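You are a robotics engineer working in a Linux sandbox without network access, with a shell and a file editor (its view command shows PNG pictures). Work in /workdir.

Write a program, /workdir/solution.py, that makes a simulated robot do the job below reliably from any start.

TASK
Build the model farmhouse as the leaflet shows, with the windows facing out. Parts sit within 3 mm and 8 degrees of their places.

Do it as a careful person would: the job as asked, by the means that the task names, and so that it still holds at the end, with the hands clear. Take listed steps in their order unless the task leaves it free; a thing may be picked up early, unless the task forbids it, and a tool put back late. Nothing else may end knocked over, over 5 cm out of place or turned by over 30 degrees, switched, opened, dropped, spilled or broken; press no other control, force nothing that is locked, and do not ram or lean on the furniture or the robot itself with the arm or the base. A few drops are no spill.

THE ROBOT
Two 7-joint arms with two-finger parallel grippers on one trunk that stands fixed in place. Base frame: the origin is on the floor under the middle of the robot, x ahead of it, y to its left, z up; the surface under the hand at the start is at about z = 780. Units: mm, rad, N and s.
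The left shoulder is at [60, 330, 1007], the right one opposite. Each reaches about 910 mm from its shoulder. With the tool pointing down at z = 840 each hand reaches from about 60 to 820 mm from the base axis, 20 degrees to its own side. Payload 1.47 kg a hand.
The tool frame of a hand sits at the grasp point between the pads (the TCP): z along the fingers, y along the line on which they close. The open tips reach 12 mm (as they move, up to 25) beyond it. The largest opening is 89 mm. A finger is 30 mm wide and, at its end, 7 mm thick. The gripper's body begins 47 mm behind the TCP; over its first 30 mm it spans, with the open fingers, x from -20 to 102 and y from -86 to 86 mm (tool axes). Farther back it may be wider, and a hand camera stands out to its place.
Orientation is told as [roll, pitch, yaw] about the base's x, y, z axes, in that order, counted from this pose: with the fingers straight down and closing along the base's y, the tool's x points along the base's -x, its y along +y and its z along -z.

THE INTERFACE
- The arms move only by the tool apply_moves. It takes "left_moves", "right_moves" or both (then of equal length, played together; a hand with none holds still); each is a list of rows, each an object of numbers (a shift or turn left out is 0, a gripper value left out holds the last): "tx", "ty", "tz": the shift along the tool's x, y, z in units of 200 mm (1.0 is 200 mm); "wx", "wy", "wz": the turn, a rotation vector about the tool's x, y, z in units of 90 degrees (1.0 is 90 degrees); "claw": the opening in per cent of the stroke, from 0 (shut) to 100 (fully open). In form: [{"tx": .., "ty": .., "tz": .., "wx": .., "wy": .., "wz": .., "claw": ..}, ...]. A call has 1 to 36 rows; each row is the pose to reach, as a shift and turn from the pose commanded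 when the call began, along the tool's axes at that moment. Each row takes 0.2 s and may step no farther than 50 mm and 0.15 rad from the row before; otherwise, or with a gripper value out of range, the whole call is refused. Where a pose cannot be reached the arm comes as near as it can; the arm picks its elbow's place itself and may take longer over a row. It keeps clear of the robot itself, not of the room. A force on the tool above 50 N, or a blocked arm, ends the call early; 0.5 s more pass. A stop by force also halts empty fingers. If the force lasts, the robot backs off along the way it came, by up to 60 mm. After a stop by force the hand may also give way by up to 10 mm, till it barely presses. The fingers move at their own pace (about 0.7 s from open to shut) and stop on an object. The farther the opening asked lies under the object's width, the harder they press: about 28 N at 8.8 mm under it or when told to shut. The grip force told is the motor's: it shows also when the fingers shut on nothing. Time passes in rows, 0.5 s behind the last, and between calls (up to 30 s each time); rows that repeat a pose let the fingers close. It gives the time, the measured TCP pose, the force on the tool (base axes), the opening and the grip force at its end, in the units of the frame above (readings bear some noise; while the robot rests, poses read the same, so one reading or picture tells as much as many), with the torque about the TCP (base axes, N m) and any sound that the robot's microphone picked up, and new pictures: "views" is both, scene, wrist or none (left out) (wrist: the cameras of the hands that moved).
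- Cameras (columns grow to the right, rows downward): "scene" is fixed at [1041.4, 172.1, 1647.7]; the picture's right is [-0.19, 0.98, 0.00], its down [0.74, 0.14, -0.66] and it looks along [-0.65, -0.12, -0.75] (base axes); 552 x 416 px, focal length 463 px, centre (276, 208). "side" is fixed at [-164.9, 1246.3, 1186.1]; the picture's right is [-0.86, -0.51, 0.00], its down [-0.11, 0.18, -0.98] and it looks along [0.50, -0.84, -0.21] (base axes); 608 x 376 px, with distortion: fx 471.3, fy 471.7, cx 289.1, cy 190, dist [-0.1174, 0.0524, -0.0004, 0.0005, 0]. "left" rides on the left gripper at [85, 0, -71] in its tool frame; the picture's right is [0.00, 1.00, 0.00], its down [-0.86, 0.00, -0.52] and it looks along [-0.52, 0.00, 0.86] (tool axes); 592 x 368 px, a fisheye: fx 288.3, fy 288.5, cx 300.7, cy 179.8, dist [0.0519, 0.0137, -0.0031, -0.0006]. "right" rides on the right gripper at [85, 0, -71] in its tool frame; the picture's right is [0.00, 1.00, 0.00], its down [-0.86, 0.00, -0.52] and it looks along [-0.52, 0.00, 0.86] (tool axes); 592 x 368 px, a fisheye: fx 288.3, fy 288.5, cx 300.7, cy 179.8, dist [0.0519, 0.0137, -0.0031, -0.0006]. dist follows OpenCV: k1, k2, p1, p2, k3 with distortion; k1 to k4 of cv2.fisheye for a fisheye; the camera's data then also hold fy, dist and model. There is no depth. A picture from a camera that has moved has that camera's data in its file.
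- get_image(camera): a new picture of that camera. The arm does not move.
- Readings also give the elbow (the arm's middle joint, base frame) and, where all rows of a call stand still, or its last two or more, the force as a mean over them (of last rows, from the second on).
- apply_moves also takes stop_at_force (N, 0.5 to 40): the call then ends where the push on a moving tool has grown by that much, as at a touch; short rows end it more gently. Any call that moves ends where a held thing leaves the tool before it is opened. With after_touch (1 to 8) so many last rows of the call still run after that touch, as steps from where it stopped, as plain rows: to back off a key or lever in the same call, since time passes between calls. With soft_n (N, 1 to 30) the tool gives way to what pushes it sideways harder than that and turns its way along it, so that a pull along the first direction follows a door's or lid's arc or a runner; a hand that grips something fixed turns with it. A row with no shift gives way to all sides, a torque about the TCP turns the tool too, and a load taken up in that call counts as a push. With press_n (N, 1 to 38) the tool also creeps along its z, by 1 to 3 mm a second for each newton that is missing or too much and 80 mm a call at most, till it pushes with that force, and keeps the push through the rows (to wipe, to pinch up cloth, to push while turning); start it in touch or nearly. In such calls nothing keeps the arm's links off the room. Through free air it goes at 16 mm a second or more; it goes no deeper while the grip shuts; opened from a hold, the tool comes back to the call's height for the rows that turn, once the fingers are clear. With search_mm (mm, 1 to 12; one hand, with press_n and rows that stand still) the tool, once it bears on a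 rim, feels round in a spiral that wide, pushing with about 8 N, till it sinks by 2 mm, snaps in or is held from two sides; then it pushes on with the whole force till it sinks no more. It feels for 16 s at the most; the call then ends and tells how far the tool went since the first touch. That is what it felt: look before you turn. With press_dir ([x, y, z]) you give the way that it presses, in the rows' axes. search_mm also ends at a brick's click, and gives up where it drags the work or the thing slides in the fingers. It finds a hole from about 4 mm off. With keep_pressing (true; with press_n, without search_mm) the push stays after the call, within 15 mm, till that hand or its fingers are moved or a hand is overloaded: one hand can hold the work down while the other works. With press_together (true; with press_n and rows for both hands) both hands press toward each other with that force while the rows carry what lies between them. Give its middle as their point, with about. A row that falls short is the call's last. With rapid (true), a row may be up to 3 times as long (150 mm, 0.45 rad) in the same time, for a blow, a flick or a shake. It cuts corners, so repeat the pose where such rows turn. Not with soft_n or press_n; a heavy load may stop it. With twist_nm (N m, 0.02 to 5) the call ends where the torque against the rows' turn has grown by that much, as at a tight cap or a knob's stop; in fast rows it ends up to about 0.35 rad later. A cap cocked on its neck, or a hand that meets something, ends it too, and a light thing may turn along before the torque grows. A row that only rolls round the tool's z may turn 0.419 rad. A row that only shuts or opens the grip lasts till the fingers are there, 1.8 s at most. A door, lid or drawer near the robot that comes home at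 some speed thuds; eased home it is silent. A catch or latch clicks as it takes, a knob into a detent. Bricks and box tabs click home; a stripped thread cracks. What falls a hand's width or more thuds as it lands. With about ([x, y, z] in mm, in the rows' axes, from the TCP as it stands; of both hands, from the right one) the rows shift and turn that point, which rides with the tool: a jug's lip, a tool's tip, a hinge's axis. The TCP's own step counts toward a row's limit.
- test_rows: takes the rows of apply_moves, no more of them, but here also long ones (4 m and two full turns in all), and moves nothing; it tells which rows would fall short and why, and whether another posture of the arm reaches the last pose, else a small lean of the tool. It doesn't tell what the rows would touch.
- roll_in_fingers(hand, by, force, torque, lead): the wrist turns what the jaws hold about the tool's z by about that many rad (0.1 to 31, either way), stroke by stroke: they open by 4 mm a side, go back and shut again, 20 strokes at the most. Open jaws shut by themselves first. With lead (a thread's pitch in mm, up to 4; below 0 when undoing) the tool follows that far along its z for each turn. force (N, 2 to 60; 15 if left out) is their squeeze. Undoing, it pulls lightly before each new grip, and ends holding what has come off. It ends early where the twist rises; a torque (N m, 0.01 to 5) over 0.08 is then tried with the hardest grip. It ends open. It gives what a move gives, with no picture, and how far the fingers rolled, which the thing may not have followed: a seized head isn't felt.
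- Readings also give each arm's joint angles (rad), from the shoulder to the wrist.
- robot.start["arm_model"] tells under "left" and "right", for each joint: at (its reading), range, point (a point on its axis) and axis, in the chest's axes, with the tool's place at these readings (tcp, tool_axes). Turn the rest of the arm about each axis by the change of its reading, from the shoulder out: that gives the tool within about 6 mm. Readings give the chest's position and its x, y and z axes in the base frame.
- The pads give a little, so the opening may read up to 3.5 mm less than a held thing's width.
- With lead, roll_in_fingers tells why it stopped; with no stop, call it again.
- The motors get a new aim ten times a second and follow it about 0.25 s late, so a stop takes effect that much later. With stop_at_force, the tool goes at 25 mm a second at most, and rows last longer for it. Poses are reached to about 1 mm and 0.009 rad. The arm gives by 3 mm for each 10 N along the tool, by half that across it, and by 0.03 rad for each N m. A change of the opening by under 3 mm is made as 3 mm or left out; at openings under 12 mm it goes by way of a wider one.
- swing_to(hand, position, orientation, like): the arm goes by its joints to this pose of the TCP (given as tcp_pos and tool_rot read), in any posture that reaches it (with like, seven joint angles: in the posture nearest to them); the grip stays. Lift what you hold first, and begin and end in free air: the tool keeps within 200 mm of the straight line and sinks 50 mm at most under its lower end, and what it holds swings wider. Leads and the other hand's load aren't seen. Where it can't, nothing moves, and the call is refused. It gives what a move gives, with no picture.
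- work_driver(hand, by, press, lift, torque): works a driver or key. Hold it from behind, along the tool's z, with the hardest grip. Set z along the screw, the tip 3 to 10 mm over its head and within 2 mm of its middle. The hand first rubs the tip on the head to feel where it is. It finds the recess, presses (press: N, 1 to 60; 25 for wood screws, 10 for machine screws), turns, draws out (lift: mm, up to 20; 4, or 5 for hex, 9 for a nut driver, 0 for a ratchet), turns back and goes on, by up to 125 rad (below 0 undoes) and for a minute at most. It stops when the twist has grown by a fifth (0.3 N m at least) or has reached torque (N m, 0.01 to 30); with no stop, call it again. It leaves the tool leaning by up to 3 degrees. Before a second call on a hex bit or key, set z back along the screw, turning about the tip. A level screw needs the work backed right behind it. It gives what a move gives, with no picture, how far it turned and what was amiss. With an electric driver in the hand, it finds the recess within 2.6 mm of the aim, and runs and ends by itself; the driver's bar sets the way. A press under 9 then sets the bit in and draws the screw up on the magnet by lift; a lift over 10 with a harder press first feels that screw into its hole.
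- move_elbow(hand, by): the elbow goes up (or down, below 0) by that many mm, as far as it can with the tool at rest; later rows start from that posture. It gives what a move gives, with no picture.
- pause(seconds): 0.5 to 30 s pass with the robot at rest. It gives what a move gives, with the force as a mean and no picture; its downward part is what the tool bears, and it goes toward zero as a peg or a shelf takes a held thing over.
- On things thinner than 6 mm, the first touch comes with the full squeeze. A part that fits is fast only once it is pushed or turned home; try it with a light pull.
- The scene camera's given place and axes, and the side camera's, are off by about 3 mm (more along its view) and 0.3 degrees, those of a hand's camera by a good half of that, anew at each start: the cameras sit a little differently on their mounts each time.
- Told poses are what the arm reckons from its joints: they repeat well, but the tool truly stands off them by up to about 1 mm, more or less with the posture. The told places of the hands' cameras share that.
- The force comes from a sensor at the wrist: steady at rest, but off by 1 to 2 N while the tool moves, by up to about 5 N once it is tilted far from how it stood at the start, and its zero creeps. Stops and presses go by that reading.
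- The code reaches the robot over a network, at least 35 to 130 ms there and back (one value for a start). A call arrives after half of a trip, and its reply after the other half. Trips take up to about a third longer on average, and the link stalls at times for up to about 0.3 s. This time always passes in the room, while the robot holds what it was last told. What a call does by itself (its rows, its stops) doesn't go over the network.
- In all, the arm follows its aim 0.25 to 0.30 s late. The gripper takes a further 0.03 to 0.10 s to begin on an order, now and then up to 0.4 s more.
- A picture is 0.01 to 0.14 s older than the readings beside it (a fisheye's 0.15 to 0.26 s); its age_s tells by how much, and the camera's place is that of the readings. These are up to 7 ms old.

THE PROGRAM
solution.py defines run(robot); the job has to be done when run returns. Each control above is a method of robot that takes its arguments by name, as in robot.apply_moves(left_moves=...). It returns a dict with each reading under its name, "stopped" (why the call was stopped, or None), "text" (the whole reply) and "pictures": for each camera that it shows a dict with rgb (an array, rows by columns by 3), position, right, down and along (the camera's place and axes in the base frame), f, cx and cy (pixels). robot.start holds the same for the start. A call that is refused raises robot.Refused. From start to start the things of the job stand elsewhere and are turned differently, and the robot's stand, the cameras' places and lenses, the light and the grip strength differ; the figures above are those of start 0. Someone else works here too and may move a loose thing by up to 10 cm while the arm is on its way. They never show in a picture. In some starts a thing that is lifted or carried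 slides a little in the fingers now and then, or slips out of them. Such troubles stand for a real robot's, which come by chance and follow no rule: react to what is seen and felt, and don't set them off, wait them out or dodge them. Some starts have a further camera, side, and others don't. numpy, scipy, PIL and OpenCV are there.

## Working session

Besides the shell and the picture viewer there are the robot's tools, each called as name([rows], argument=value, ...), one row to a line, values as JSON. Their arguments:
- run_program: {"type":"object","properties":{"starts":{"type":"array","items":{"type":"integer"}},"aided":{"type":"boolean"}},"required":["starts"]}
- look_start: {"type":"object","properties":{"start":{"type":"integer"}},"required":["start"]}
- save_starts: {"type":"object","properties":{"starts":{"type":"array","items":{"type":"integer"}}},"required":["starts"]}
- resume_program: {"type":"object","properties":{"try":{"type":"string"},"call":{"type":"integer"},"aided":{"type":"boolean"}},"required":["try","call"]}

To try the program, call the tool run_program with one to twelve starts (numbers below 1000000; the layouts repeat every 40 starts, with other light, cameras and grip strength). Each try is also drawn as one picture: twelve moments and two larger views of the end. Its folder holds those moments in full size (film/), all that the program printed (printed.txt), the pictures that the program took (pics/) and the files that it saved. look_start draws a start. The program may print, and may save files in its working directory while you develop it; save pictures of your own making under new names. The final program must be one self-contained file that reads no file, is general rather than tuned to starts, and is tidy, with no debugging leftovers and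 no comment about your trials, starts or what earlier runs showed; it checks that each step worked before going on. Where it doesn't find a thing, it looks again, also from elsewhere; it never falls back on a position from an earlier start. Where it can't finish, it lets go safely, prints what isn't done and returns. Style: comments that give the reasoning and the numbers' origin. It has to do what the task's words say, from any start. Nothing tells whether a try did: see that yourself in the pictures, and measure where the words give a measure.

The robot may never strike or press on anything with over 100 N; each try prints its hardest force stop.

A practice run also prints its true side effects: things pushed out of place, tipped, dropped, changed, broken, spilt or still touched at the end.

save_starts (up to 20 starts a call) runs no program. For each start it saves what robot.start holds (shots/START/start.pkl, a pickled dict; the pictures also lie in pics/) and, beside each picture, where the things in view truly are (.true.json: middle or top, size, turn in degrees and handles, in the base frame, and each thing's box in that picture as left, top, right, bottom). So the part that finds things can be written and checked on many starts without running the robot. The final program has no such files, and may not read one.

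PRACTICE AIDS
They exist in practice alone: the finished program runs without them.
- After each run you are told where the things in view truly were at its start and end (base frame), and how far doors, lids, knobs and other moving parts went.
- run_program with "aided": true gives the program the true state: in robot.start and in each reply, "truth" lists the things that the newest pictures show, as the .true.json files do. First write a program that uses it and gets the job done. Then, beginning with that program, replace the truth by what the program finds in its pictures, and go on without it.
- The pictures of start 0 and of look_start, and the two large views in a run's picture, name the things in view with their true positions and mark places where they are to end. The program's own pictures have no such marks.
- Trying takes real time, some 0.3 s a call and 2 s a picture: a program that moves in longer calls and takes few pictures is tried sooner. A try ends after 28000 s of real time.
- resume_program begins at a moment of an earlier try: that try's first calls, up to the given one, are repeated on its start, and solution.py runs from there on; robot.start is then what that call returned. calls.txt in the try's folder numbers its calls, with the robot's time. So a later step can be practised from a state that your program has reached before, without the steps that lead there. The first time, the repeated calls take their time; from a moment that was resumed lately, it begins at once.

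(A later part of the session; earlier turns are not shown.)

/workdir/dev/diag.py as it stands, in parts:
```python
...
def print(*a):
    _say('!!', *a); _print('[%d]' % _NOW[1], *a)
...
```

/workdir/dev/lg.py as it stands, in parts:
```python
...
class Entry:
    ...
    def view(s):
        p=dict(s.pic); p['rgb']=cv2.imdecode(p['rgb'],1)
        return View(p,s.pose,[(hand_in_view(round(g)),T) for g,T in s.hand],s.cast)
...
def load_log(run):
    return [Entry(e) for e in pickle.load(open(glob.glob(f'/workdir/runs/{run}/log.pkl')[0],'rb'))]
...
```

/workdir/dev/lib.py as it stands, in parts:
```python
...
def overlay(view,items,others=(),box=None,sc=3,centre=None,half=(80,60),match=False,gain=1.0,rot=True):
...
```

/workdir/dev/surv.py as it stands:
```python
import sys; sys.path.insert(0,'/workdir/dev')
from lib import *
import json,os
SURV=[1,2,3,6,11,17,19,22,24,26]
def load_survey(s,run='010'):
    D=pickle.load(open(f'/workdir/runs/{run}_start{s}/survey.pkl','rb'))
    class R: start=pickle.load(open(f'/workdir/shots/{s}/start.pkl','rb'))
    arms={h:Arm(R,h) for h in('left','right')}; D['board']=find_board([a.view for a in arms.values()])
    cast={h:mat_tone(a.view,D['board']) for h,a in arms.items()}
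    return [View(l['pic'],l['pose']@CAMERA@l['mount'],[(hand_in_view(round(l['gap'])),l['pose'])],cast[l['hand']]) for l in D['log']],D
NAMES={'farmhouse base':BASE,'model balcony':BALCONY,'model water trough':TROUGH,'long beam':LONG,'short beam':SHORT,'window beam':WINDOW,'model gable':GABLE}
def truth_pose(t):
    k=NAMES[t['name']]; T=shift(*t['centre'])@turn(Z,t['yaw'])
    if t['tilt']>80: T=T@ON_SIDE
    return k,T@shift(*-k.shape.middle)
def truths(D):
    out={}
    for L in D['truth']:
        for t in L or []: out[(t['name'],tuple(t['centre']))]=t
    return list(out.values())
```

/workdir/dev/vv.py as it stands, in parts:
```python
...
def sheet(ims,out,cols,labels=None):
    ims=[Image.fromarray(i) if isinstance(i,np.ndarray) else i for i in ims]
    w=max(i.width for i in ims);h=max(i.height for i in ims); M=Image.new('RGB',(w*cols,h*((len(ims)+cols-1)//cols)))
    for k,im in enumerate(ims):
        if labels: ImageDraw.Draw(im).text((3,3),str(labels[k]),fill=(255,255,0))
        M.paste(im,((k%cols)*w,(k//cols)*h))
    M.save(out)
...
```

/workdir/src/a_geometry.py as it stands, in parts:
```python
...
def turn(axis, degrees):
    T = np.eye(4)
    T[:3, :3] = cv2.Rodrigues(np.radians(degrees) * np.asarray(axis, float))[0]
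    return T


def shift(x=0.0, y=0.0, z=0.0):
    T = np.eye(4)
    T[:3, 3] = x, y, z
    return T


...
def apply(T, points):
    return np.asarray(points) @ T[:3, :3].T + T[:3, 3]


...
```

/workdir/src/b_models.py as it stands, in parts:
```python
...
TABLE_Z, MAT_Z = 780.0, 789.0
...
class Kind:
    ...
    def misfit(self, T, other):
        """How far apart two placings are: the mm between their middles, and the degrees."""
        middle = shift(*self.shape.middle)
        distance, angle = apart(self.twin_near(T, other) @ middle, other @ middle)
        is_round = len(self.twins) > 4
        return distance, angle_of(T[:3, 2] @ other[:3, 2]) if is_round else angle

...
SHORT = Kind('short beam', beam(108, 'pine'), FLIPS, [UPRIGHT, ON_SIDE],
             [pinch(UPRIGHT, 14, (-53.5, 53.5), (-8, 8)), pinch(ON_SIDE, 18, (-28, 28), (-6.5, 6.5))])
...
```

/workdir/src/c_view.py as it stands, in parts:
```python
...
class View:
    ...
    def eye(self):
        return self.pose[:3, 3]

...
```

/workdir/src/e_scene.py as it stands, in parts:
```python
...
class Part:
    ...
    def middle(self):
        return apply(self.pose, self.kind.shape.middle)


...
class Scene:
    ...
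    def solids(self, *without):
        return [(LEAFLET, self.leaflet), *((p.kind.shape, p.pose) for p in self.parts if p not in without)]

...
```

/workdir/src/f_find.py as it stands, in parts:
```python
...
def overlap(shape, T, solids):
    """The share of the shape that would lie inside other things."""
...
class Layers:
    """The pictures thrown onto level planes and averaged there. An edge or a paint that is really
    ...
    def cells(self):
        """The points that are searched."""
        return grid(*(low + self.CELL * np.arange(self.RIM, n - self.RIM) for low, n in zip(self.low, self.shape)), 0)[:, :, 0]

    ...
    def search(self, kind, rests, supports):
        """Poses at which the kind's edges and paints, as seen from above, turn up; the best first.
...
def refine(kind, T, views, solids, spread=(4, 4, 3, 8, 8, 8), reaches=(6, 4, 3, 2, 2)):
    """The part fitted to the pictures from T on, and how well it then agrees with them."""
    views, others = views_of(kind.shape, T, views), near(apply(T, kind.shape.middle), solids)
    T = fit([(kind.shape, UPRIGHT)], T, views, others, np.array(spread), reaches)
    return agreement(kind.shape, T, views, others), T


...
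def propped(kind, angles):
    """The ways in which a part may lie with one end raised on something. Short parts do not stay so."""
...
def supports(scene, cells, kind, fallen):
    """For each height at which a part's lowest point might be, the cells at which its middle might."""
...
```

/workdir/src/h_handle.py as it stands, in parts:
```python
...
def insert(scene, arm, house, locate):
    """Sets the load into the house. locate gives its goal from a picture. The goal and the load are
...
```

```bash
cd /workdir && grep -v test_rows runs/028_start1004/diag.txt | grep -v -E "peck|track|straight|rim " | awk -F'[|\\]]' '$2>440 && $2<920' | cut -c1-190; echo; grep -v test_rows runs/028_start1015/diag.txt | grep -v -E "peck|track|straight|rim " | awk -F'[|\\]]' '$2>735 && $2<900' | cut -c1-190
```

```text
[1091|443]   confirm house 0.58 0.8 -0.8 1.1 / -0.1 -0.3 0.1
[1091|443]   load 0.39 0.3 -0.0 -0.0 / 0.0 3.3 0.1 gap 15.1
[1093|444]   load 0.46 -0.1 0.0 2.8 / 0.0 2.0 -0.0 gap 15.1
[1097|446]   lower 13.7 off -0.8 -0.1 -0.0 / 0.1 0.0 0.1 F 0.0 0.2 -0.3 stopped in row 8 
[1116|456]   seat window beam 0.42 max 2.1 z -0.3..2.0 slant 45
[1116|456] PLACED window beam seen off by -0.2 -0.3 0.9 / -0.6 1.0 0.0 house 456.4 9.9 789.3 -89.9
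[1116|456] GRASP left short beam at 557 234 796 cost 0.9 gap 22 tilt 7/15 lean 0 tip 1 0 -3 -> 456 -35 873 real 2593
[1119|458]   confirm short beam 0.46 -0.0 0.1 0.1 / 0.4 0.2 -0.1
[1123|460]   lower 0.1 off -0.1 -0.2 -0.0 / 0.3 0.3 -0.5 F -0.1 0.1 -0.2 -
[1128|464] !! FORCED DROP short beam 514 118 952 house 442 10 831
[1130|466] !! dropped
[1147|477] DETECT short beam cpu 10 0.66 at 524 171 796 up 0.00 1.00 -0.00
[1147|477] FIND 5 views; missing []
[1161|479] GRASP right short beam at 353 280 798 cost 1.4 gap 22 tilt 0/0 lean 0 tip 0 0 -7 -> 456 -35 873 real 2639
[1167|481]   confirm short beam 0.64 1.1 -0.4 1.9 / -0.1 0.7 0.1
[1172|483]   lower -0.6 off 0.2 0.3 0.0 / -0.1 0.1 0.2 F -0.5 -0.2 1.3 -
[1177|487]   confirm house 0.51 0.4 -0.0 0.2 / 0.1 -0.3 0.1
[1177|487]   load 0.49 -0.4 -0.0 1.9 / -0.0 0.0 0.0 gap 13.9
[1180|488]   load 0.47 0.0 -0.0 0.0 / 0.0 -0.1 0.0 gap 13.9
[1184|490]   lower 8.6 off 0.5 0.3 -0.0 / 0.2 0.0 0.2 F -0.7 -0.7 2.1 stopped in row 12
[1197|498]   seat short beam 0.61 max 1.0 z -0.8..0.4 slant 45
[1197|498] PLACED short beam seen off by -0.2 -0.2 -0.2 / -0.3 2.2 0.1 house 456.9 8.8 789.5 -90.0
[1203|501]   swing right -35 -> -16 0.1 -0.2 0.1 / -0.1 -0.0 0.1
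[1203|501] GRASP left short beam at 560 448 797 cost 2.8 gap 22 tilt 15/16 lean 0 tip -1 0 -3 -> 456 55 873 real 2686
[1209|503]   confirm short beam 0.59 -0.9 0.1 1.3 / -0.3 -0.1 -0.2
[1213|505]   lower 0.6 off 0.3 0.3 0.0 / 0.0 -0.0 0.2 F -0.8 -0.2 -0.3 -
[1219|509]   confirm house 0.51 -0.4 1.4 0.0 / -0.0 0.4 0.2
[1219|509]   load 0.40 0.2 -0.1 -0.5 / 0.1 0.2 0.3 gap 13.9
[1222|510]   load 0.40 -0.1 -0.0 0.2 / -0.0 -0.1 -0.1 gap 13.9
[1226|512]   lower 9.1 off 0.1 -0.1 0.0 / 0.4 -0.1 0.2 F -1.1 0.3 -0.1 stopped in row 13
[1260|524]   load 0.40 0.0 -0.0 -0.0 / -0.0 0.0 0.0 gap 13.9
[1264|526]   lower 9.3 off -0.9 -0.0 0.0 / -0.3 0.0 -0.0 F -0.6 0.2 -0.1 stopped in row 13
[1287|538]   load 0.40 -0.0 0.0 0.1 / -0.0 -0.0 -0.0 gap 13.9
[1292|540]   lower 9.2 off -0.1 -0.0 0.0 / -0.1 0.0 0.1 F -1.0 0.2 0.1 stopped in row 12
[1352|563]   seat short beam 0.61 max 1.0 z -0.4..0.8 slant 45
[1352|563] PLACED short beam seen off by -0.5 -0.2 0.2 / -0.6 -0.2 -0.1 house 456.4 10.7 789.6 -89.7
[1352|563] GRASP left long beam at 412 -142 798 cost 0.6 gap 22 tilt 0/1 lean 0 tip 0 0 -6 -> 419 10 882 real 2923
[1357|565]   confirm long beam 0.62 -0.1 -0.1 0.1 / -0.0 0.1 0.0
[1361|567]   lower 0.2 off 1.0 0.2 0.0 / -0.2 -0.3 0.4 F -0.3 0.4 -0.3 -
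[1368|571]   confirm house 0.53 -0.0 -1.3 -0.6 / -0.5 -0.2 -0.3
[1368|571]   load 0.54 0.5 -0.0 -0.6 / 0.0 0.2 -0.1 gap 13.9
[1371|572]   load 0.53 0.1 0.0 -0.1 / 0.0 0.1 0.1 gap 13.9
[1375|574]   lower 9.8 off -0.2 0.2 -0.0 / 0.4 0.2 0.2 F -0.3 0.5 0.7 stopped in row 13
[1389|582]   seat long beam 0.34 max 0.8 z -0.7..0.4 slant 46
[1389|582] PLACED long beam seen off by -0.3 -0.3 -0.1 / -0.5 0.5 0.1 house 456.3 9.2 789.7 -89.8
[1389|582] EASE long beam 361 485 786 up -0.00 1.00 -0.00
[1389|582] HANDOVER? long beam
[1389|582] DRAG long beam 361 485 786 left by 0 30 0 tilt 20
[1400|585]   confirm long beam 0.63 -0.8 0.4 1.1 / 0.8 -0.1 0.0
[1406|588]   lower 1.0 off -0.0 0.4 0.0 / 0.0 -0.4 0.0 F 0.5 0.4 -0.2 stopped in row 12
[1436|603] DETECT long beam cpu 5 0.57 at 361 513 786 up 0.00 1.00 0.00
[1436|603] FIND 5 views; missing []
[1436|603] EASE long beam 361 513 786 up 0.00 1.00 0.00
[1436|603] HANDOVER? long beam
[1436|603] GRASP left long beam at 361 513 786 cost 8.0 gap 26 tilt 0/45 lean 0 tip -24 -4 0 -> 376 -15 985 real 3016
[1452|606]   confirm long beam 0.60 0.4 -0.0 1.5 / 0.6 -0.3 -0.0
[1457|608]   lower 0.4 off -0.3 -0.2 0.0 / -0.1 -0.3 -0.2 F -0.3 0.1 -0.5 -
[1464|612]   load 0.46 0.3 0.2 -2.2 / 0.0 0.1 -0.1 gap 17.5
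[1464|612] GRASP right long beam at 377 -14 986 cost 3.5 gap 22 tilt 45/0 lean 0 tip 16 0 6 -> 411 -141 798 real 3048
[1470|614]   confirm long beam 0.33 -1.5 -0.9 -1.6 / 0.4 -0.8 0.9
[1475|616]   lower 0.3 off 0.2 0.3 0.3 / -0.1 0.0 0.3 F -0.6 -1.3 0.5 -
[1486|623]   swing left -58 -> -16 0.9 -1.1 0.3 / 0.1 0.1 -0.0
[1489|625]   load 0.49 0.4 0.0 -1.3 / 0.0 1.1 0.1 gap 13.9
[1494|627]   lower 1.3 off 0.6 0.7 -0.0 / -0.1 -0.2 -0.1 F -0.3 -0.1 1.6 stopped in row 11
[1499|631]   confirm long beam 0.66 -0.4 0.3 -0.6 / -0.0 -0.3 -0.1
[1499|631] GRASP right long beam at 412 -140 798 cost 0.4 gap 22 tilt 0/1 lean 0 tip -0 0 7 -> 492 10 883 real 3103
[1500|633]   confirm long beam 0.63 0.1 0.0 -0.3 / 0.1 -0.0 0.1
[1505|635]   lower -0.5 off 0.5 0.1 0.0 / -0.1 -0.1 -0.3 F -0.3 -0.5 1.2 -
[1512|639]   confirm house 0.51 -0.3 -0.2 -0.1 / 0.1 -0.3 -0.3
[1512|639]   load 0.49 0.5 0.0 0.3 / 0.0 0.3 0.1 gap 13.9
[1514|640]   load 0.46 -0.1 -0.0 -0.1 / 0.0 -0.1 0.0 gap 13.9
[1519|642]   lower 8.3 off 0.8 0.2 0.0 / 0.2 0.2 -0.2 F -0.2 -0.5 2.1 stopped in row 13
[1533|652]   seat long beam 0.39 max 0.8 z -0.8..-0.4 slant 45
[1533|652] PLACED long beam seen off by -0.0 0.0 -0.6 / -0.2 -0.1 -0.0 house 456.0 9.2 789.8 -90.0
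[1533|652] EASE short beam 486 28 862 up 0.09 1.00 -0.01
[1533|652] HANDOVER? short beam
[1533|652] EASE short beam 524 171 796 up 0.00 1.00 -0.00
[1533|652] HANDOVER? short beam
[1554|654] GRASP left short beam at 524 171 796 cost 5.2 gap 26 tilt 0/45 lean 0 tip 16 -4 0 -> 416 -15 985 real 3196
[1559|656]   confirm short beam 0.66 0.5 0.6 1.7 / -0.8 -0.5 -0.0
[1564|658]   lower 0.1 off 0.2 0.4 0.0 / -0.4 0.2 0.4 F -0.3 0.0 -0.5 -
[1570|662]   load 0.52 0.5 0.3 -0.1 / 0.1 0.5 0.1 gap 17.5
[1570|662] GRASP right short beam at 416 -15 985 cost 4.1 gap 22 tilt 45/0 lean 0 tip -32 0 7 -> 411 -141 798 real 3220
[1575|664]   confirm short beam 0.58 1.0 -1.0 0.0 / 0.0 0.3 -0.4
[1580|666]   lower 0.2 off -0.2 0.7 0.7 / 0.1 -0.0 -0.0 F -0.6 -0.7 0.9 -
[1592|674]   load 0.48 -0.4 -0.1 0.1 / 0.1 -0.0 0.0 gap 13.9
[1596|676]   lower 1.3 off 0.2 -0.4 0.0 / 0.0 0.1 -0.0 F -0.6 -0.8 1.1 stopped in row 12
[1601|680]   confirm short beam 0.68 -0.0 0.2 -0.3 / 0.3 -0.1 -0.1
[1601|680] GRASP right short beam at 411 -141 799 cost 0.2 gap 22 tilt 0/0 lean 0 tip -0 0 7 -> 456 -37 892 real 3274
[1603|682]   confirm short beam 0.70 -0.3 -0.2 0.2 / 0.1 -0.2 -0.0
[1607|684]   lower -0.4 off -0.3 0.3 0.0 / -0.0 0.1 0.1 F -0.2 -0.2 1.4 -
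[1612|688]   confirm house 0.48 0.1 -0.1 -1.1 / 0.2 -0.0 0.1
[1612|688]   load 0.49 -0.3 -0.0 0.8 / -0.0 -0.1 0.2 gap 13.9
[1615|689]   load 0.47 -0.1 -0.0 0.2 / 0.0 -0.1 -0.0 gap 13.9
[1620|691]   lower 9.1 off 0.2 -0.1 -0.0 / 0.0 0.1 -0.3 F -0.1 0.2 2.2 stopped in row 13
[1635|702]   seat short beam 0.56 max 1.5 z -1.2..0.6 slant 45
[1635|702] PLACED short beam seen off by 0.1 0.6 -0.3 / -0.9 1.0 0.6 house 456.5 9.1 789.3 -90.2
[1635|702] EASE short beam 486 28 862 up 0.09 1.00 -0.01
[1635|702] HANDOVER? short beam
[1635|702] !! no way was found to bring a short beam to its place
[1670|714] DETECT short beam cpu 17
[1670|714] DETECT short beam cpu 10
[1670|714] FIND 5 views; missing ['short beam']
[1747|743] DETECT short beam cpu 15
[1747|743] DETECT short beam cpu 15
[1747|743] FIND 12 views; missing ['short beam']
[1803|760]   swing right -43 -> -12 -0.1 0.3 0.4 / -0.1 0.2 -0.1
[1826|773] DETECT short beam cpu 6 0.26 at 447 -561 790 up 0.09 -0.40 -0.91
[1826|773] FIND 12 views; missing []
[1837|775] GRASP right short beam at 447 -561 790 cost 9.5 gap 22 tilt 24/0 lean 0 tip 0 0 -0 -> 411 -141 798 real 3616
[1846|778]   confirm short beam 0.12 0.0 0.0 0.0 / 0.0 0.0 0.0
[1846|778] !! the short beam is no longer where it was
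[1865|790] DETECT short beam cpu 18
[1865|790] DETECT short beam cpu 11
[1865|790] FIND 5 views; missing ['short beam']
[1916|803]   swing right 60 -> -8 -0.5 -0.5 0.0 / -0.1 -0.1 0.1
[1926|808]   swing right -68 -> -16 0.0 0.4 0.0 / -0.1 0.1 -0.2
[1946|820] DETECT roof cpu 3 0.68 at 538 -368 816 up -0.06 0.00 1.00
[1946|820] DETECT short beam cpu 14
[1946|820] DETECT short beam cpu 14
[1946|820] FIND 12 views; missing ['short beam']
[1981|823]   swing left -60 -> -15 0.3 -0.1 -0.4 / -0.2 0.0 0.2
[2010|838]   swing right -41 -> -13 0.5 0.2 -0.3 / -0.1 0.0 -0.0
[2032|851] DETECT short beam cpu 17
[2032|851] DETECT short beam cpu 16
[2032|851] FIND 12 views; missing ['short beam']
[2032|851] !! no way was found to bring a short beam to its place
[2106|880] DETECT short beam cpu 18
[2106|880] FIND 12 views; missing ['short beam']
[2142|883]   swing left -53 -> -15 -0.1 -0.2 -0.4 / -0.0 -0.2 0.1
[2164|898]   swing right -44 -> -13 0.5 0.0 -0.1 / 0.0 0.1 0.0
[2187|911] DETECT short beam cpu 16
[2187|911] FIND 12 views; missing ['short beam']
[2187|911] !! no way was found to bring a short beam to its place

[1629|740]   seat turret 0.24 max 0.9 z 0.5..0.7 slant 45
[1629|740] PLACED turret seen off by 0.3 -0.2 0.6 / -0.3 0.4 -0.1 house 415.1 1.6 789.0 -90.5
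[1629|740] GRASP right chimney at 237 73 805 cost 0.2 gap 27 tilt 0/1 lean 0 tip -0 -4 12 -> 448 -35 929 real 2194
[1633|742]   confirm chimney 0.60 0.1 0.1 0.5 / -0.2 0.4 -0.5
[1637|744]   lower 0.3 off -0.5 0.5 0.0 / 0.1 -0.1 0.3 F 0.3 0.1 0.6 -
[1644|748] !! FORCED DROP chimney 421 -21 1066 house 403 3 889
[1646|750] !! dropped
[1669|763] DETECT chimney cpu 8 0.39 at 523 -119 793 up 0.11 0.99 0.06
[1669|763] FIND 5 views; missing []
[1669|763] EASE chimney 523 -119 793 up 0.11 0.99 0.06
[1669|763] HANDOVER? chimney
[1669|763] !! no way was found to bring a chimney to its place
[1721|775] DETECT chimney cpu 14
[1721|775] DETECT chimney cpu 0
[1721|775] FIND 5 views; missing ['chimney']
[1767|794]   swing right -61 -> -15 0.0 0.4 -0.4 / 0.0 0.1 -0.1
[1786|806] DETECT chimney cpu 4
[1786|806] DETECT chimney cpu 0
[1786|806] FIND 12 views; missing ['chimney']
[1798|809]   swing left -63 -> -13 0.2 -0.1 -0.2 / -0.0 -0.0 0.1
[1845|836] DETECT chimney cpu 5
[1845|836] DETECT chimney cpu 0
[1845|836] FIND 12 views; missing ['chimney']
[1845|836] !! no way was found to bring a chimney to its place
[1896|865] FIND 12 views; missing []
[1896|865] EASE chimney 562 436 781 up -0.28 0.96 -0.02
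[1896|865] HANDOVER? chimney
[1896|865] !! no way was found to bring a chimney to its place
[1932|877] DETECT chimney cpu 1 0.38 at 690 426 790 up -0.56 0.82 -0.09
[1932|877] FIND 5 views; missing []
[1932|877] EASE chimney 690 426 790 up -0.56 0.82 -0.09
[1932|877] HANDOVER? chimney
[1932|877] GRASP left chimney at 690 426 790 cost 15.7 gap 25 tilt 25/0 lean 10 tip 0 1 23 -> 407 136 799 real 2538
[1954|880]   confirm chimney 0.10 0.0 0.0 0.0 / 0.0 0.0 0.0
[1954|880] !! the chimney is no longer where it was
[1987|896] DETECT chimney cpu 3 0.29 at 747 426 782 up -0.31 0.95 -0.05
[1987|896] FIND 5 views; missing []
[1987|896] EASE chimney 747 426 782 up -0.31 0.95 -0.05
[1987|896] HANDOVER? chimney
[1987|896] !! no way was found to bring a chimney to its place
```

```bash
cd /workdir && grep -v test_rows runs/028_start1004/diag.txt | grep -v -E "peck|track|straight|rim " | awk -F'[|\\]]' '$2>255 && $2<444' | grep -v -E "lower|load|seat" | cut -c1-170; rm -f /tmp/a.png && python - <<'E'
import sys; sys.path.insert(0,'dev')
from lg import *
L=load_log('028_start1004')
ims=[];labels=[]
for e in L:
    if (e.call==714 and e.what=='find') or (e.call in(456,498,563,582,652,702) and e.what in('seat',)):
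        c=np.array([500,28,850.])
        ims.append(overlay(e.view,[],[],centre=c,half=(120,120),sc=1.4)); labels.append(f'{e.call} {e.what} {e.view.eye.round()}')
sheet(ims,'/tmp/a.png',4,labels)
E
```

```text
[ 591|257]   confirm short beam 0.52 -0.4 -0.4 0.7 / -0.5 0.1 -0.2
[ 604|263] !! FORCED DROP short beam 457 54 975 house 443 9 827
[ 606|265] !! dropped
[ 627|278] DETECT short beam cpu 18
[ 627|278] DETECT short beam cpu 5 0.54 at 486 28 862 up 0.09 1.00 -0.01
[ 627|278] FIND 5 views; missing []
[ 627|278] EASE short beam 353 280 798 up -0.00 -0.00 1.00
[ 627|278] GRASP left long beam at 352 321 797 cost 1.6 gap 22 tilt 15/15 lean 0 tip -1 0 -3 -> 411 -141 798 real 975
[ 662|280]   confirm long beam 0.72 0.9 -0.2 1.0 / 0.2 -0.0 0.1
[ 683|292]   confirm long beam 0.60 -0.3 0.1 -0.9 / -0.2 0.0 0.0
[ 683|292] EASE short beam 353 280 798 up -0.00 -0.00 1.00
[ 683|292] EASE short beam 549 425 797 up -0.00 -0.00 1.00
[ 683|292] DRAG short beam 549 425 797 left by 11 28 0 tilt 20
[ 718|294]   confirm short beam 0.57 0.5 0.8 0.7 / 0.4 0.3 0.1
[ 726|298] !! FORCE left -2.1 -3.3 6.2 at 557 444 834 tilt 20
[ 748|311] DETECT short beam cpu 6 0.58 at 560 448 797 up -0.00 -0.00 1.00
[ 748|311] FIND 5 views; missing []
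[ 748|311] EASE short beam 353 280 798 up -0.00 -0.00 1.00
[ 748|311] EASE short beam 557 234 796 up -0.14 0.01 0.99
[ 748|311] GRASP left window beam at 462 229 797 cost 0.3 gap 23 tilt 0/0 lean 0 tip 23 -1 -7 -> 321 8 798 real 1678
[ 784|313]   confirm window beam 0.63 0.7 -0.9 1.3 / -0.4 -0.1 -0.0
[ 792|317]   STOPPED stopped in row 4 (left hand): the held thing left the tool; the commanded pose is now the measured one
[ 792|317] !! the left arm was stopped (stopped in row 4 (left hand): the held thing left the tool; the commanded pose is now the measured one)
[ 808|328] DETECT long beam cpu 12 0.56 at 463 224 797 up -0.00 -0.00 1.00
[ 808|328] FIND 5 views; missing []
[ 808|328] EASE short beam 353 280 798 up -0.00 -0.00 1.00
[ 808|328] EASE short beam 557 234 796 up -0.14 0.01 0.99
[ 808|328] GRASP left window beam at 463 224 797 cost 0.4 gap 23 tilt 0/0 lean 0 tip -15 -1 -6 -> 321 8 798 real 2003
[ 841|330]   confirm window beam 0.62 -0.1 -0.1 1.5 / -0.5 0.2 -0.0
[ 861|342]   confirm window beam 0.62 -0.0 -0.4 0.4 / -0.5 0.1 -0.1
[ 861|342] EASE short beam 353 280 798 up -0.00 -0.00 1.00
[ 861|342] EASE short beam 557 234 796 up -0.14 0.01 0.99
[ 861|342] EASE short beam 433 49 858 up 0.23 0.86 -0.45
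[ 861|342] HANDOVER? short beam
[ 895|344] GRASP right short beam at 433 49 858 cost 9.0 gap 26 tilt 30/45 lean 0 tip 18 3 -0 -> 386 26 974 real 2331
[ 905|347]   confirm short beam 0.55 0.3 -0.1 0.5 / 1.2 -0.5 3.2
[ 919|353] GRASP left short beam at 388 25 975 cost 3.7 gap 22 tilt 39/15 lean 0 tip -33 0 3 -> 425 174 798 real 2356
[ 924|355]   confirm short beam 0.64 -0.4 2.2 -0.1 / -1.4 0.5 -0.2
[ 949|371]   confirm short beam 0.72 0.6 -0.3 1.4 / -0.3 -0.4 -0.2
[ 949|371] GRASP left short beam at 426 173 799 cost 2.7 gap 22 tilt 0/0 lean 0 tip -12 0 9 -> 457 55 856 real 2402
[ 955|373]   confirm short beam 0.73 -0.2 0.0 0.2 / -0.3 -0.6 -0.0
[ 965|379]   confirm house 0.66 0.6 1.1 0.4 / -0.2 0.4 0.3
[ 985|391] PLACED short beam seen off by -0.3 -0.1 -0.0 / -0.7 -0.8 0.5 house 456.5 10.8 789.6 -89.9
[ 985|391] GRASP left window beam at 321 8 799 cost 0.6 gap 23 tilt 0/0 lean 0 tip 19 -1 -3 -> 420 10 864 real 2443
[ 992|393]   confirm window beam 0.63 0.2 -0.5 -0.0 / -0.7 -0.1 -0.1
[1002|399]   confirm house 0.61 0.3 -1.3 0.3 / -0.3 -0.1 0.1
[1029|413] PLACED window beam seen off by -0.9 -0.4 -0.3 / -1.2 0.3 0.1 house 456.1 9.6 789.4 -89.8
[1029|413] GRASP left window beam at 462 394 797 cost 0.7 gap 23 tilt 0/0 lean 0 tip -15 -1 -7 -> 492 10 864 real 2495
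[1038|416]   confirm window beam 0.56 -0.0 1.2 1.1 / 0.6 0.1 -0.1
[1048|422] !! FORCED DROP window beam 459 258 914 house 442 10 831
[1051|424] !! dropped
[1067|435] DETECT long beam cpu 6 0.54 at 459 259 798 up -0.00 -0.00 1.00
[1067|435] FIND 5 views; missing []
[1067|435] GRASP left window beam at 459 259 798 cost 0.6 gap 23 tilt 0/0 lean 0 tip -15 -1 -7 -> 492 10 864 real 2535
[1078|437]   confirm window beam 0.48 0.1 0.8 -0.0 / 0.0 0.0 -0.1
[1091|443]   confirm house 0.58 0.8 -0.8 1.1 / -0.1 -0.3 0.1
```

View /tmp/a.png

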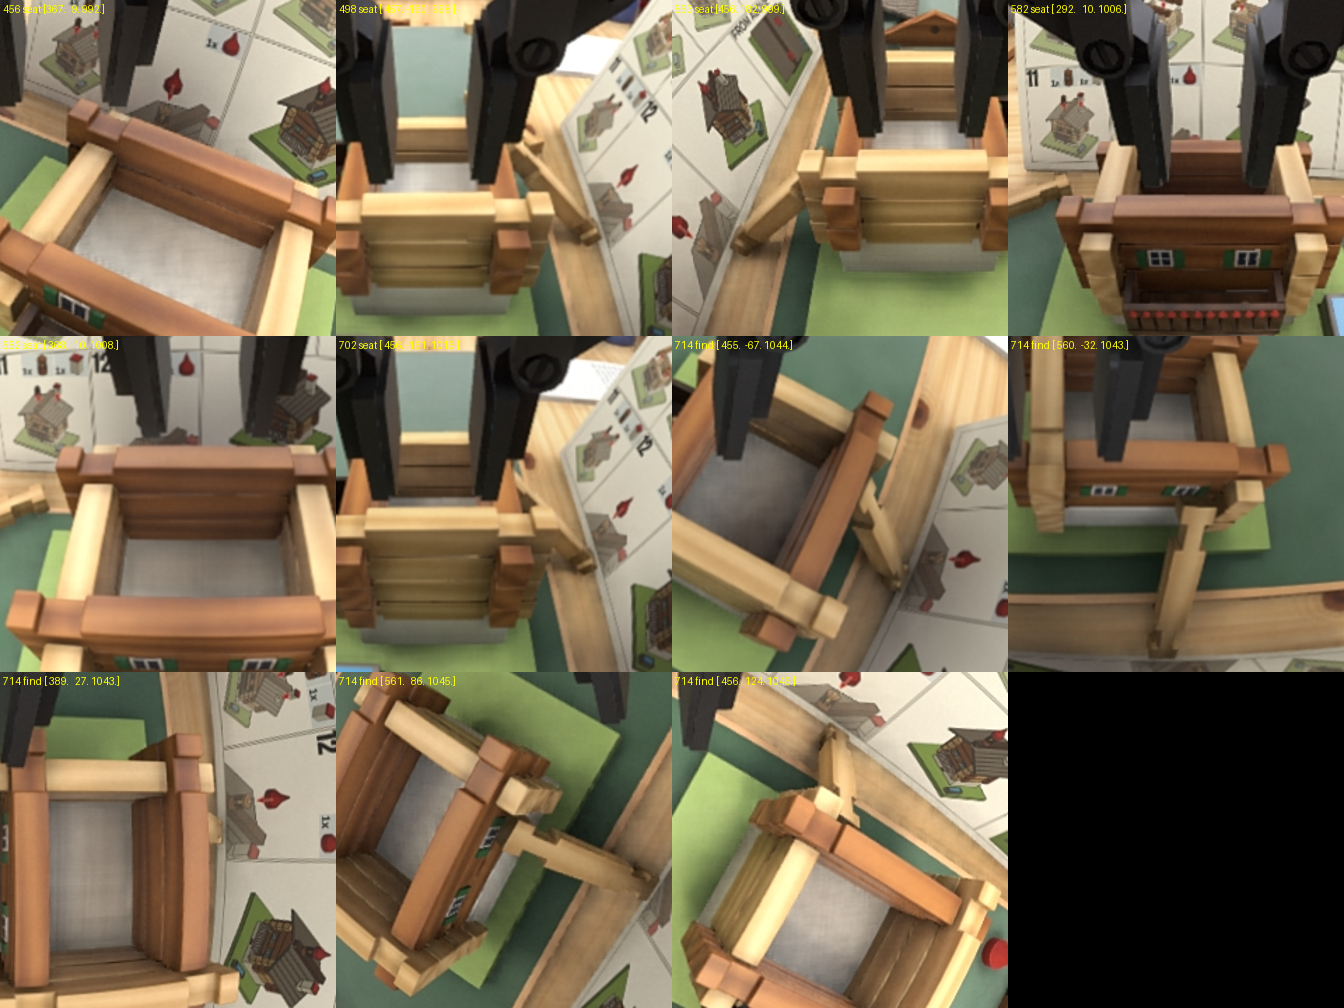

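```bash
cd /workdir && for f in runs/0{1,2}*/diag.txt; do grep -v test_rows $f | grep -v -E "peck|track|straight|rim " | awk -v f=$f '/GRASP/{g=$0} /STOPPED.*left the tool|has left the fingers/{print f; print "   " substr(g,1,110); print "   " substr($0,1,90); w=1} w&&/DETECT/{print "   " substr($0,1,100); w=0}'; done 2>/dev/null | head -80; cat dev/tfind.py
```

```text
runs/013_start0/diag.txt
   [ 602|296] GRASP right roof at 510 -306 815 cost 1.0 gap 24 tilt 3/1 lean 0 tip 0 0 35 -> 463 54 901 real 818
   [ 781|391]   STOPPED stopped in row 17 (left hand): the held thing left the tool; the comm
runs/014_start16/diag.txt
   [ 329|155] GRASP left short beam at 570 270 798 cost 0.5 gap 22 tilt 0/1 lean 0 tip 0 0 -7 -> 515 97 873 real 
   [ 342|163]   STOPPED stopped in row 7 (left hand): the held thing left the tool; the comma
runs/015_start2/diag.txt
   [ 612|295] GRASP right gable at 399 -588 788 cost 1.9 gap 48 tilt 0/0 lean 0 tip 0 3 20 -> 429 108 796 real 71
   [ 624|300]   STOPPED stopped in row 1 (right hand): the held thing left the tool; the comm
runs/016_start1/diag.txt
   [ 114| 47] GRASP right balcony at 435 -331 799 cost 1.5 gap 80 tilt 0/0 lean 0 tip 0 0 9 -> 404 -142 837 real 
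   [ 128| 55]   STOPPED stopped in row 8 (right hand): the held thing left the tool; the comm
runs/017_start3/diag.txt
   [1069|553] GRASP right roof at 638 97 821 cost 2.1 gap 24 tilt 15/15 lean 0 tip 0 2 34 -> 715 -100 901 real 13
   [1084|559]   STOPPED stopped in row 4 (right hand): the held thing left the tool; the comm
   [1104|572] DETECT roof cpu 45 0.67 at 638 96 820 up 0.00 -0.00 1.00
runs/017_start5/diag.txt
   [ 577|284] GRASP right short beam at 411 98 799 cost 1.7 gap 22 tilt 0/0 lean 0 tip -32 0 -7 -> 484 85 798 rea
   [ 596|290]   STOPPED stopped in row 4 (right hand): the held thing left the tool; the comm
   [ 618|303] DETECT short beam cpu 16 0.64 at 406 98 798 up 0.00 -0.00 1.00
runs/017_start6/diag.txt
   [ 896|450] GRASP right gable at 445 -425 786 cost 2.8 gap 46 tilt 0/0 lean 0 tip 0 3 20 -> 376 -133 796 real 1
   [ 925|456]   STOPPED stopped in row 2 (right hand): the held thing left the tool; the comm
   [ 947|468] DETECT gable cpu 16 0.53 at 446 -422 786 up 0.00 1.00 -0.00
runs/017_start6/diag.txt
   [ 947|468] GRASP right gable at 446 -422 786 cost 3.5 gap 48 tilt 10/0 lean 10 tip 0 0 20 -> 376 -133 796 real
   [ 975|473]   STOPPED stopped in row 1 (right hand): the held thing left the tool; the comm
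   [ 998|487] DETECT gable cpu 14 0.53 at 446 -418 787 up 0.00 1.00 -0.00
runs/017_start6/diag.txt
   [ 998|487] GRASP right gable at 446 -418 787 cost 3.5 gap 48 tilt 10/0 lean 10 tip 0 0 20 -> 376 -133 796 real
   [1027|493]   STOPPED stopped in row 2 (right hand): the held thing left the tool; the comm
   [1047|505] DETECT gable cpu 13 0.52 at 446 -417 787 up -0.00 1.00 0.00
runs/017_start6/diag.txt
   [1047|505] GRASP right gable at 446 -417 787 cost 3.5 gap 48 tilt 10/0 lean 10 tip 0 0 20 -> 376 -133 796 real
   [1073|510]   STOPPED stopped in row 2 (right hand): the held thing left the tool; the comm
   [1096|524] DETECT gable cpu 12 0.51 at 447 -417 787 up 0.00 1.00 -0.00
runs/017_start6/diag.txt
   [1096|524] GRASP right gable at 447 -417 787 cost 3.5 gap 48 tilt 10/0 lean 10 tip 0 0 20 -> 376 -133 796 real
   [1121|529]   STOPPED stopped in row 2 (right hand): the held thing left the tool; the comm
   [1144|543] DETECT gable cpu 13 0.52 at 448 -417 787 up 0.00 1.00 -0.00
runs/017_start6/diag.txt
   [1144|543] GRASP right gable at 448 -417 787 cost 3.5 gap 48 tilt 10/0 lean 10 tip 0 0 20 -> 376 -133 796 real
   [1170|549]   STOPPED stopped in row 2 (right hand): the held thing left the tool; the comm
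   [1191|561] DETECT gable cpu 13 0.51 at 448 -417 787 up 0.00 1.00 0.00
runs/017_start6/diag.txt
   [1191|561] GRASP right gable at 448 -417 787 cost 3.5 gap 48 tilt 10/0 lean 10 tip 0 0 20 -> 376 -133 796 real
   [1217|566]   STOPPED stopped in row 1 (right hand): the held thing left the tool; the comm
   [1240|580] DETECT gable cpu 13 0.52 at 449 -417 787 up 0.00 1.00 -0.00
runs/017_start6/diag.txt
   [1289|598] GRASP right gable at 450 -416 787 cost 3.3 gap 48 tilt 10/0 lean 10 tip -0 -1 20 -> 376 -133 796 re
   [1316|604]   STOPPED stopped in row 2 (right hand): the held thing left the tool; the comm
   [1336|616] DETECT gable cpu 13 0.53 at 451 -416 787 up 0.00 1.00 -0.00
runs/017_start6/diag.txt
   [1384|634] GRASP right gable at 452 -415 787 cost 3.5 gap 48 tilt 10/0 lean 10 tip 0 0 20 -> 376 -133 796 real
   [1408|639]   STOPPED stopped in row 2 (right hand): the held thing left the tool; the comm
runs/022_start16/diag.txt
   [ 987|334] GRASP left spire at 454 -159 799 cost 8.3 gap 33 tilt 53/26 lean 0 tip -0 -2 4 -> 456 -145 796 real
   [1009|343]   STOPPED stopped in row 19 (left hand): the held thing left the tool; the comm
   [1035|357] DETECT spire cpu 2 0.71 at 439 -148 807 up -0.00 0.00 1.00
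runs/023_start12/diag.txt
   [ 644|318] GRASP right long beam at 321 250 798 cost 0.9 gap 22 tilt 0/0 lean 0 tip 0 0 -7 -> 451 -100 881 rea
   [ 657|324]   STOPPED stopped in row 4 (right hand): the held thing left the tool; the comm
   [ 679|337] DETECT long beam cpu 6 0.54 at 321 250 798 up 0.00 -0.00 1.00
runs/023_start12/diag.txt
   [ 918|458] GRASP right roof at 425 -464 820 cost 0.4 gap 24 tilt 0/0 lean 0 tip 0 0 35 -> 415 -99 901 real 107
   [ 934|466]   STOPPED stopped in row 10 (right hand): the held thing left the tool; the com
   [ 950|477] DETECT roof cpu 36 0.53 at 420 -308 820 up -0.00 -0.00 1.00
runs/023_start8/diag.txt
   [ 392|193] GRASP right window beam at 521 70 797 cost 1.8 gap 21 tilt 0/0 lean 0 tip -23 -1 2 -> 464 -192 865 
   [ 404|199]   STOPPED stopped in row 4 (right hand): the held thing left the tool; the comm
   [ 427|213] DETECT long beam cpu 8 0.56 at 521 71 798 up 0.00 0.00 1.00
runs/027_start22/diag.txt
   [ 399|189] GRASP left window beam at 521 285 799 cost 1.6 gap 23 tilt 15/15 lean 0 tip 14 -1 -5 -> 533 -167 86
   [ 413|197]   STOPPED stopped in row 3 (left hand): the held thing left the tool; the comma
   [ 430|208] DETECT long beam cpu 8 0.55 at 522 286 799 up 0.00 -0.00 1.00
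runs/027_start27/diag.txt
   [ 566|270] GRASP left long beam at 414 -145 799 cost 0.2 gap 22 tilt 0/0 lean 0 tip 0 0 -7 -> 379 51 883 real 
   [ 576|276]   STOPPED stopped in row 4 (left hand): the held thing left the tool; the comma
   [ 598|289] DETECT long beam cpu 14 0.59 at 415 -145 797 up 0.00 0.00 1.00
runs/028_start1004/diag.txt
from surv import *
for s in map(int,sys.argv[1:]):
    views,D=load_survey(s); t=time.time()
    class R: start=pickle.load(open(f'/workdir/shots/{s}/start.pkl','rb'))
    b=Builder(R); b.scene=Scene(D['board']); B=D['board']
    b.find(views,B[:3,3]-[170,580,0],B[:3,3]+[250,580,0]); errs=[]
    for tr in truths(D):
        if tr['name'] not in NAMES: continue
        k,T=truth_pose(tr); c=[p for p in b.scene.parts if plain(p.kind) is plain(k)]
        if not c: errs.append((99,tr['name'])); continue
        p=min(c,key=lambda p:np.linalg.norm(p.middle-tr['centre'])); errs.append((round(np.linalg.norm(p.middle-tr['centre']),1),tr['name'][:12]))
    sc=sorted((round(refine(p.kind,p.pose,views,b.scene.solids(p))[0],2),p.kind.name) for p in b.scene.parts)
    print(s,'missing',[k.name for k in b.missing()],'worst',[(float(a),n) for a,n in sorted(errs)[-2:]],'low',[(float(a),n) for a,n in sc[:3]],'win',sum(p.kind is WINDOW for p in b.scene.parts),'%.0fs'%(time.time()-t))
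```

```bash
cd /workdir && cat dev/toffer.py | head -30; cat dev/tdet.py; cat > /tmp/t1.py <<'E'
import sys; sys.path.insert(0,'/workdir/dev')
from lg import *
L=load_log('028_start1004')
es=[e for e in L if e.call==714 and e.what=='find']
sc=es[0].scene; views=[e.view for e in es]
print('board',sc.board[:3,3].round(1), [ (p.kind.name,p.middle.round()) for p in sc.parts])
best=[]
for rest in SHORT.rests:
  for tilt in (35,42,48):
    for roll in (-20,0,20):
        T=shift(540,35,822)@turn(Z,-2)@turn(Y,tilt)@turn(X,roll)@rest
        s,U=refine(SHORT,T,views,sc.solids())
        best.append((s,U))
best.sort(key=lambda i:-i[0])
for s,U in best[:4]: print(round(s,2),U[:3,3].round(1),U[2,:3].round(2),'low',apply(U,SHORT.shape.corners)[:,2].min().round(1),'ov',overlap(SHORT.shape,U,sc.solids()))
c=np.array([486,28,MAT_Z]); layers=Layers(views,c-150,c+150)
U=best[0][1]
r=layers.search(SHORT,[*SHORT.rests,*propped(SHORT,[14,28,42])],supports(sc,layers.cells(),SHORT,True))
print(len(r))
for k,(s,T) in enumerate(r):
    d,a=SHORT.misfit(T,U)
    if d<20 and a<40: print(k,round(s,3),round(d),round(a),T[:3,3].round(), round(refine(SHORT,T,views,sc.solids())[0],2), overlap(SHORT.shape,T,sc.solids()))
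print([round(float(s),3) for s,_ in r[:100:10]])
E
python /tmp/t1.py
```

```text
import sys; sys.path.insert(0,'/workdir/dev')
from lg import *
def arms_of(s):
    class R: start=pickle.load(open(f'/workdir/shots/{s}/start.pkl','rb'))
    return [Arm(R,h) for h in('left','right')]
def builder_of(s,e):
    class R: start=pickle.load(open(f'/workdir/shots/{s}/start.pkl','rb'))
    b=Builder(R); b.scene=e.scene; b.house=[p for p in b.scene.parts if p.kind.name in('house','base')][0]; return b
if __name__=='__main__':
  for s,call in ((1,0),(2,0)):
    L=load_log(f'015_start{s}'); e=[e for e in L if e.what=='seat'][-1]; b=builder_of(s,e); sc=b.scene
    part=[p for p in sc.parts if not p.kind.is_upright(p.pose)][0]
    goals=b.spot_poses(part,UPRIGHT,4); print(s,part.kind.name,len(goals))
    for giver in b.arms:
        taker=giver.other
        ps=list(itertools.islice(pickups(sc,giver,part),16)); print(giver.name,len(ps))
        for spin in spins(2):
            tool = shift(400, 0, 1000) @ turn(X, -45 * giver.side) @ spin @ DOWN
            print('  z',tool[:3,2].round(2),'x',tool[:3,0].round(2),'strain',giver.strain(tool),[np.round(v) for v in giver.posture(tool)[:3]],'room',sc.room(giver,tool,25,sc.obstacles(part)))
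        for p in ps[:6]: print('   ',round(p.cost,2),p.tool[:3,3].round(),p.tool[:3,2].round(2),p.tool[:3,1].round(2))
import sys; sys.path.insert(0,'/workdir/dev')
from lg import *
# tdet.py run:call:kind ...
ims=[];labels=[]
for a in sys.argv[1:]:
    run,call,name=a.split(':'); L=load_log(run); E=[e for e in L if e.what=='find' and e.call==int(call)]; views=[e.view for e in E]; sc=E[0].scene
    kind=KINDS[name.replace('_',' ')]; last=[T for n,T,_ in E[0].lost if n==kind.name][0]; c=apply(last,kind.shape.middle)
    lay=Layers(views,c-150,c+150); t=time.process_time()
    cand=lay.search(kind,[*kind.rests,*propped(kind,[14,28,42])],supports(sc,lay.cells(),kind,True))
    print(a,' '.join('%.3f@%s:%.1f>%.2f'%(s,apply(T,kind.shape.middle).round().astype(int),T[2,2],refine(kind,T,views,sc.solids())[0]) for s,T in cand[:4]))
    r=detect(sc,lay,kind,1,[last],True,False)
    for T in r:
        s=refine(kind,T,views,sc.solids())[0]; print('    ->','%.2f'%s,apply(T,kind.shape.middle).round(),T[2,:3].round(2),'cpu %.0f'%(time.process_time()-t))
        for v in views_of(kind.shape,T,views,2):
            h=int(max(40,kind.shape.radius*1.5)); ims.append(overlay(v,[(kind.shape,T)],sc.solids(),centre=apply(T,kind.shape.middle),half=(h,h),sc=110/h)); labels.append(a[4:])
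if ims: sheet(ims,'/tmp/a.png',6,labels)
board [410.8   8.8 788.9] [('house', array([442.,   9., 844.])), ('roof', array([ 542., -367.,  821.])), ('gable', array([ 370., -321.,  809.])), ('gable', array([ 440., -236.,  808.])), ('turret', array([ 387., -195.,  810.])), ('spire', array([ 503., -186.,  806.])), ('chimney', array([ 325., -277.,  805.]))]
0.43 [539.8  34.5 822.2] [-0.7   0.72 -0.01] low 780.0 ov 0.0125
0.4 [539.7  34.3 821.8] [-0.71  0.7  -0.01] low 779.0 ov 0.016666666666666666
0.4 [539.8  34.4 821.9] [-0.71  0.7  -0.01] low 779.1 ov 0.016666666666666666
0.4 [539.8  34.4 821.9] [-0.71  0.7  -0.01] low 779.1 ov 0.016666666666666666
3930
2923 0.017 7 19 [534.  38. 820.] 0.16 0.17083333333333334
3108 0.017 13 19 [546.  34. 811.] 0.21 0.03333333333333333
3176 0.017 9 17 [546.  34. 816.] 0.25 0.020833333333333332
3505 0.016 15 32 [544.  32. 808.] 0.2 0.0875
[0.11, 0.065, 0.059, 0.053, 0.052, 0.05, 0.049, 0.047, 0.046, 0.045]
```

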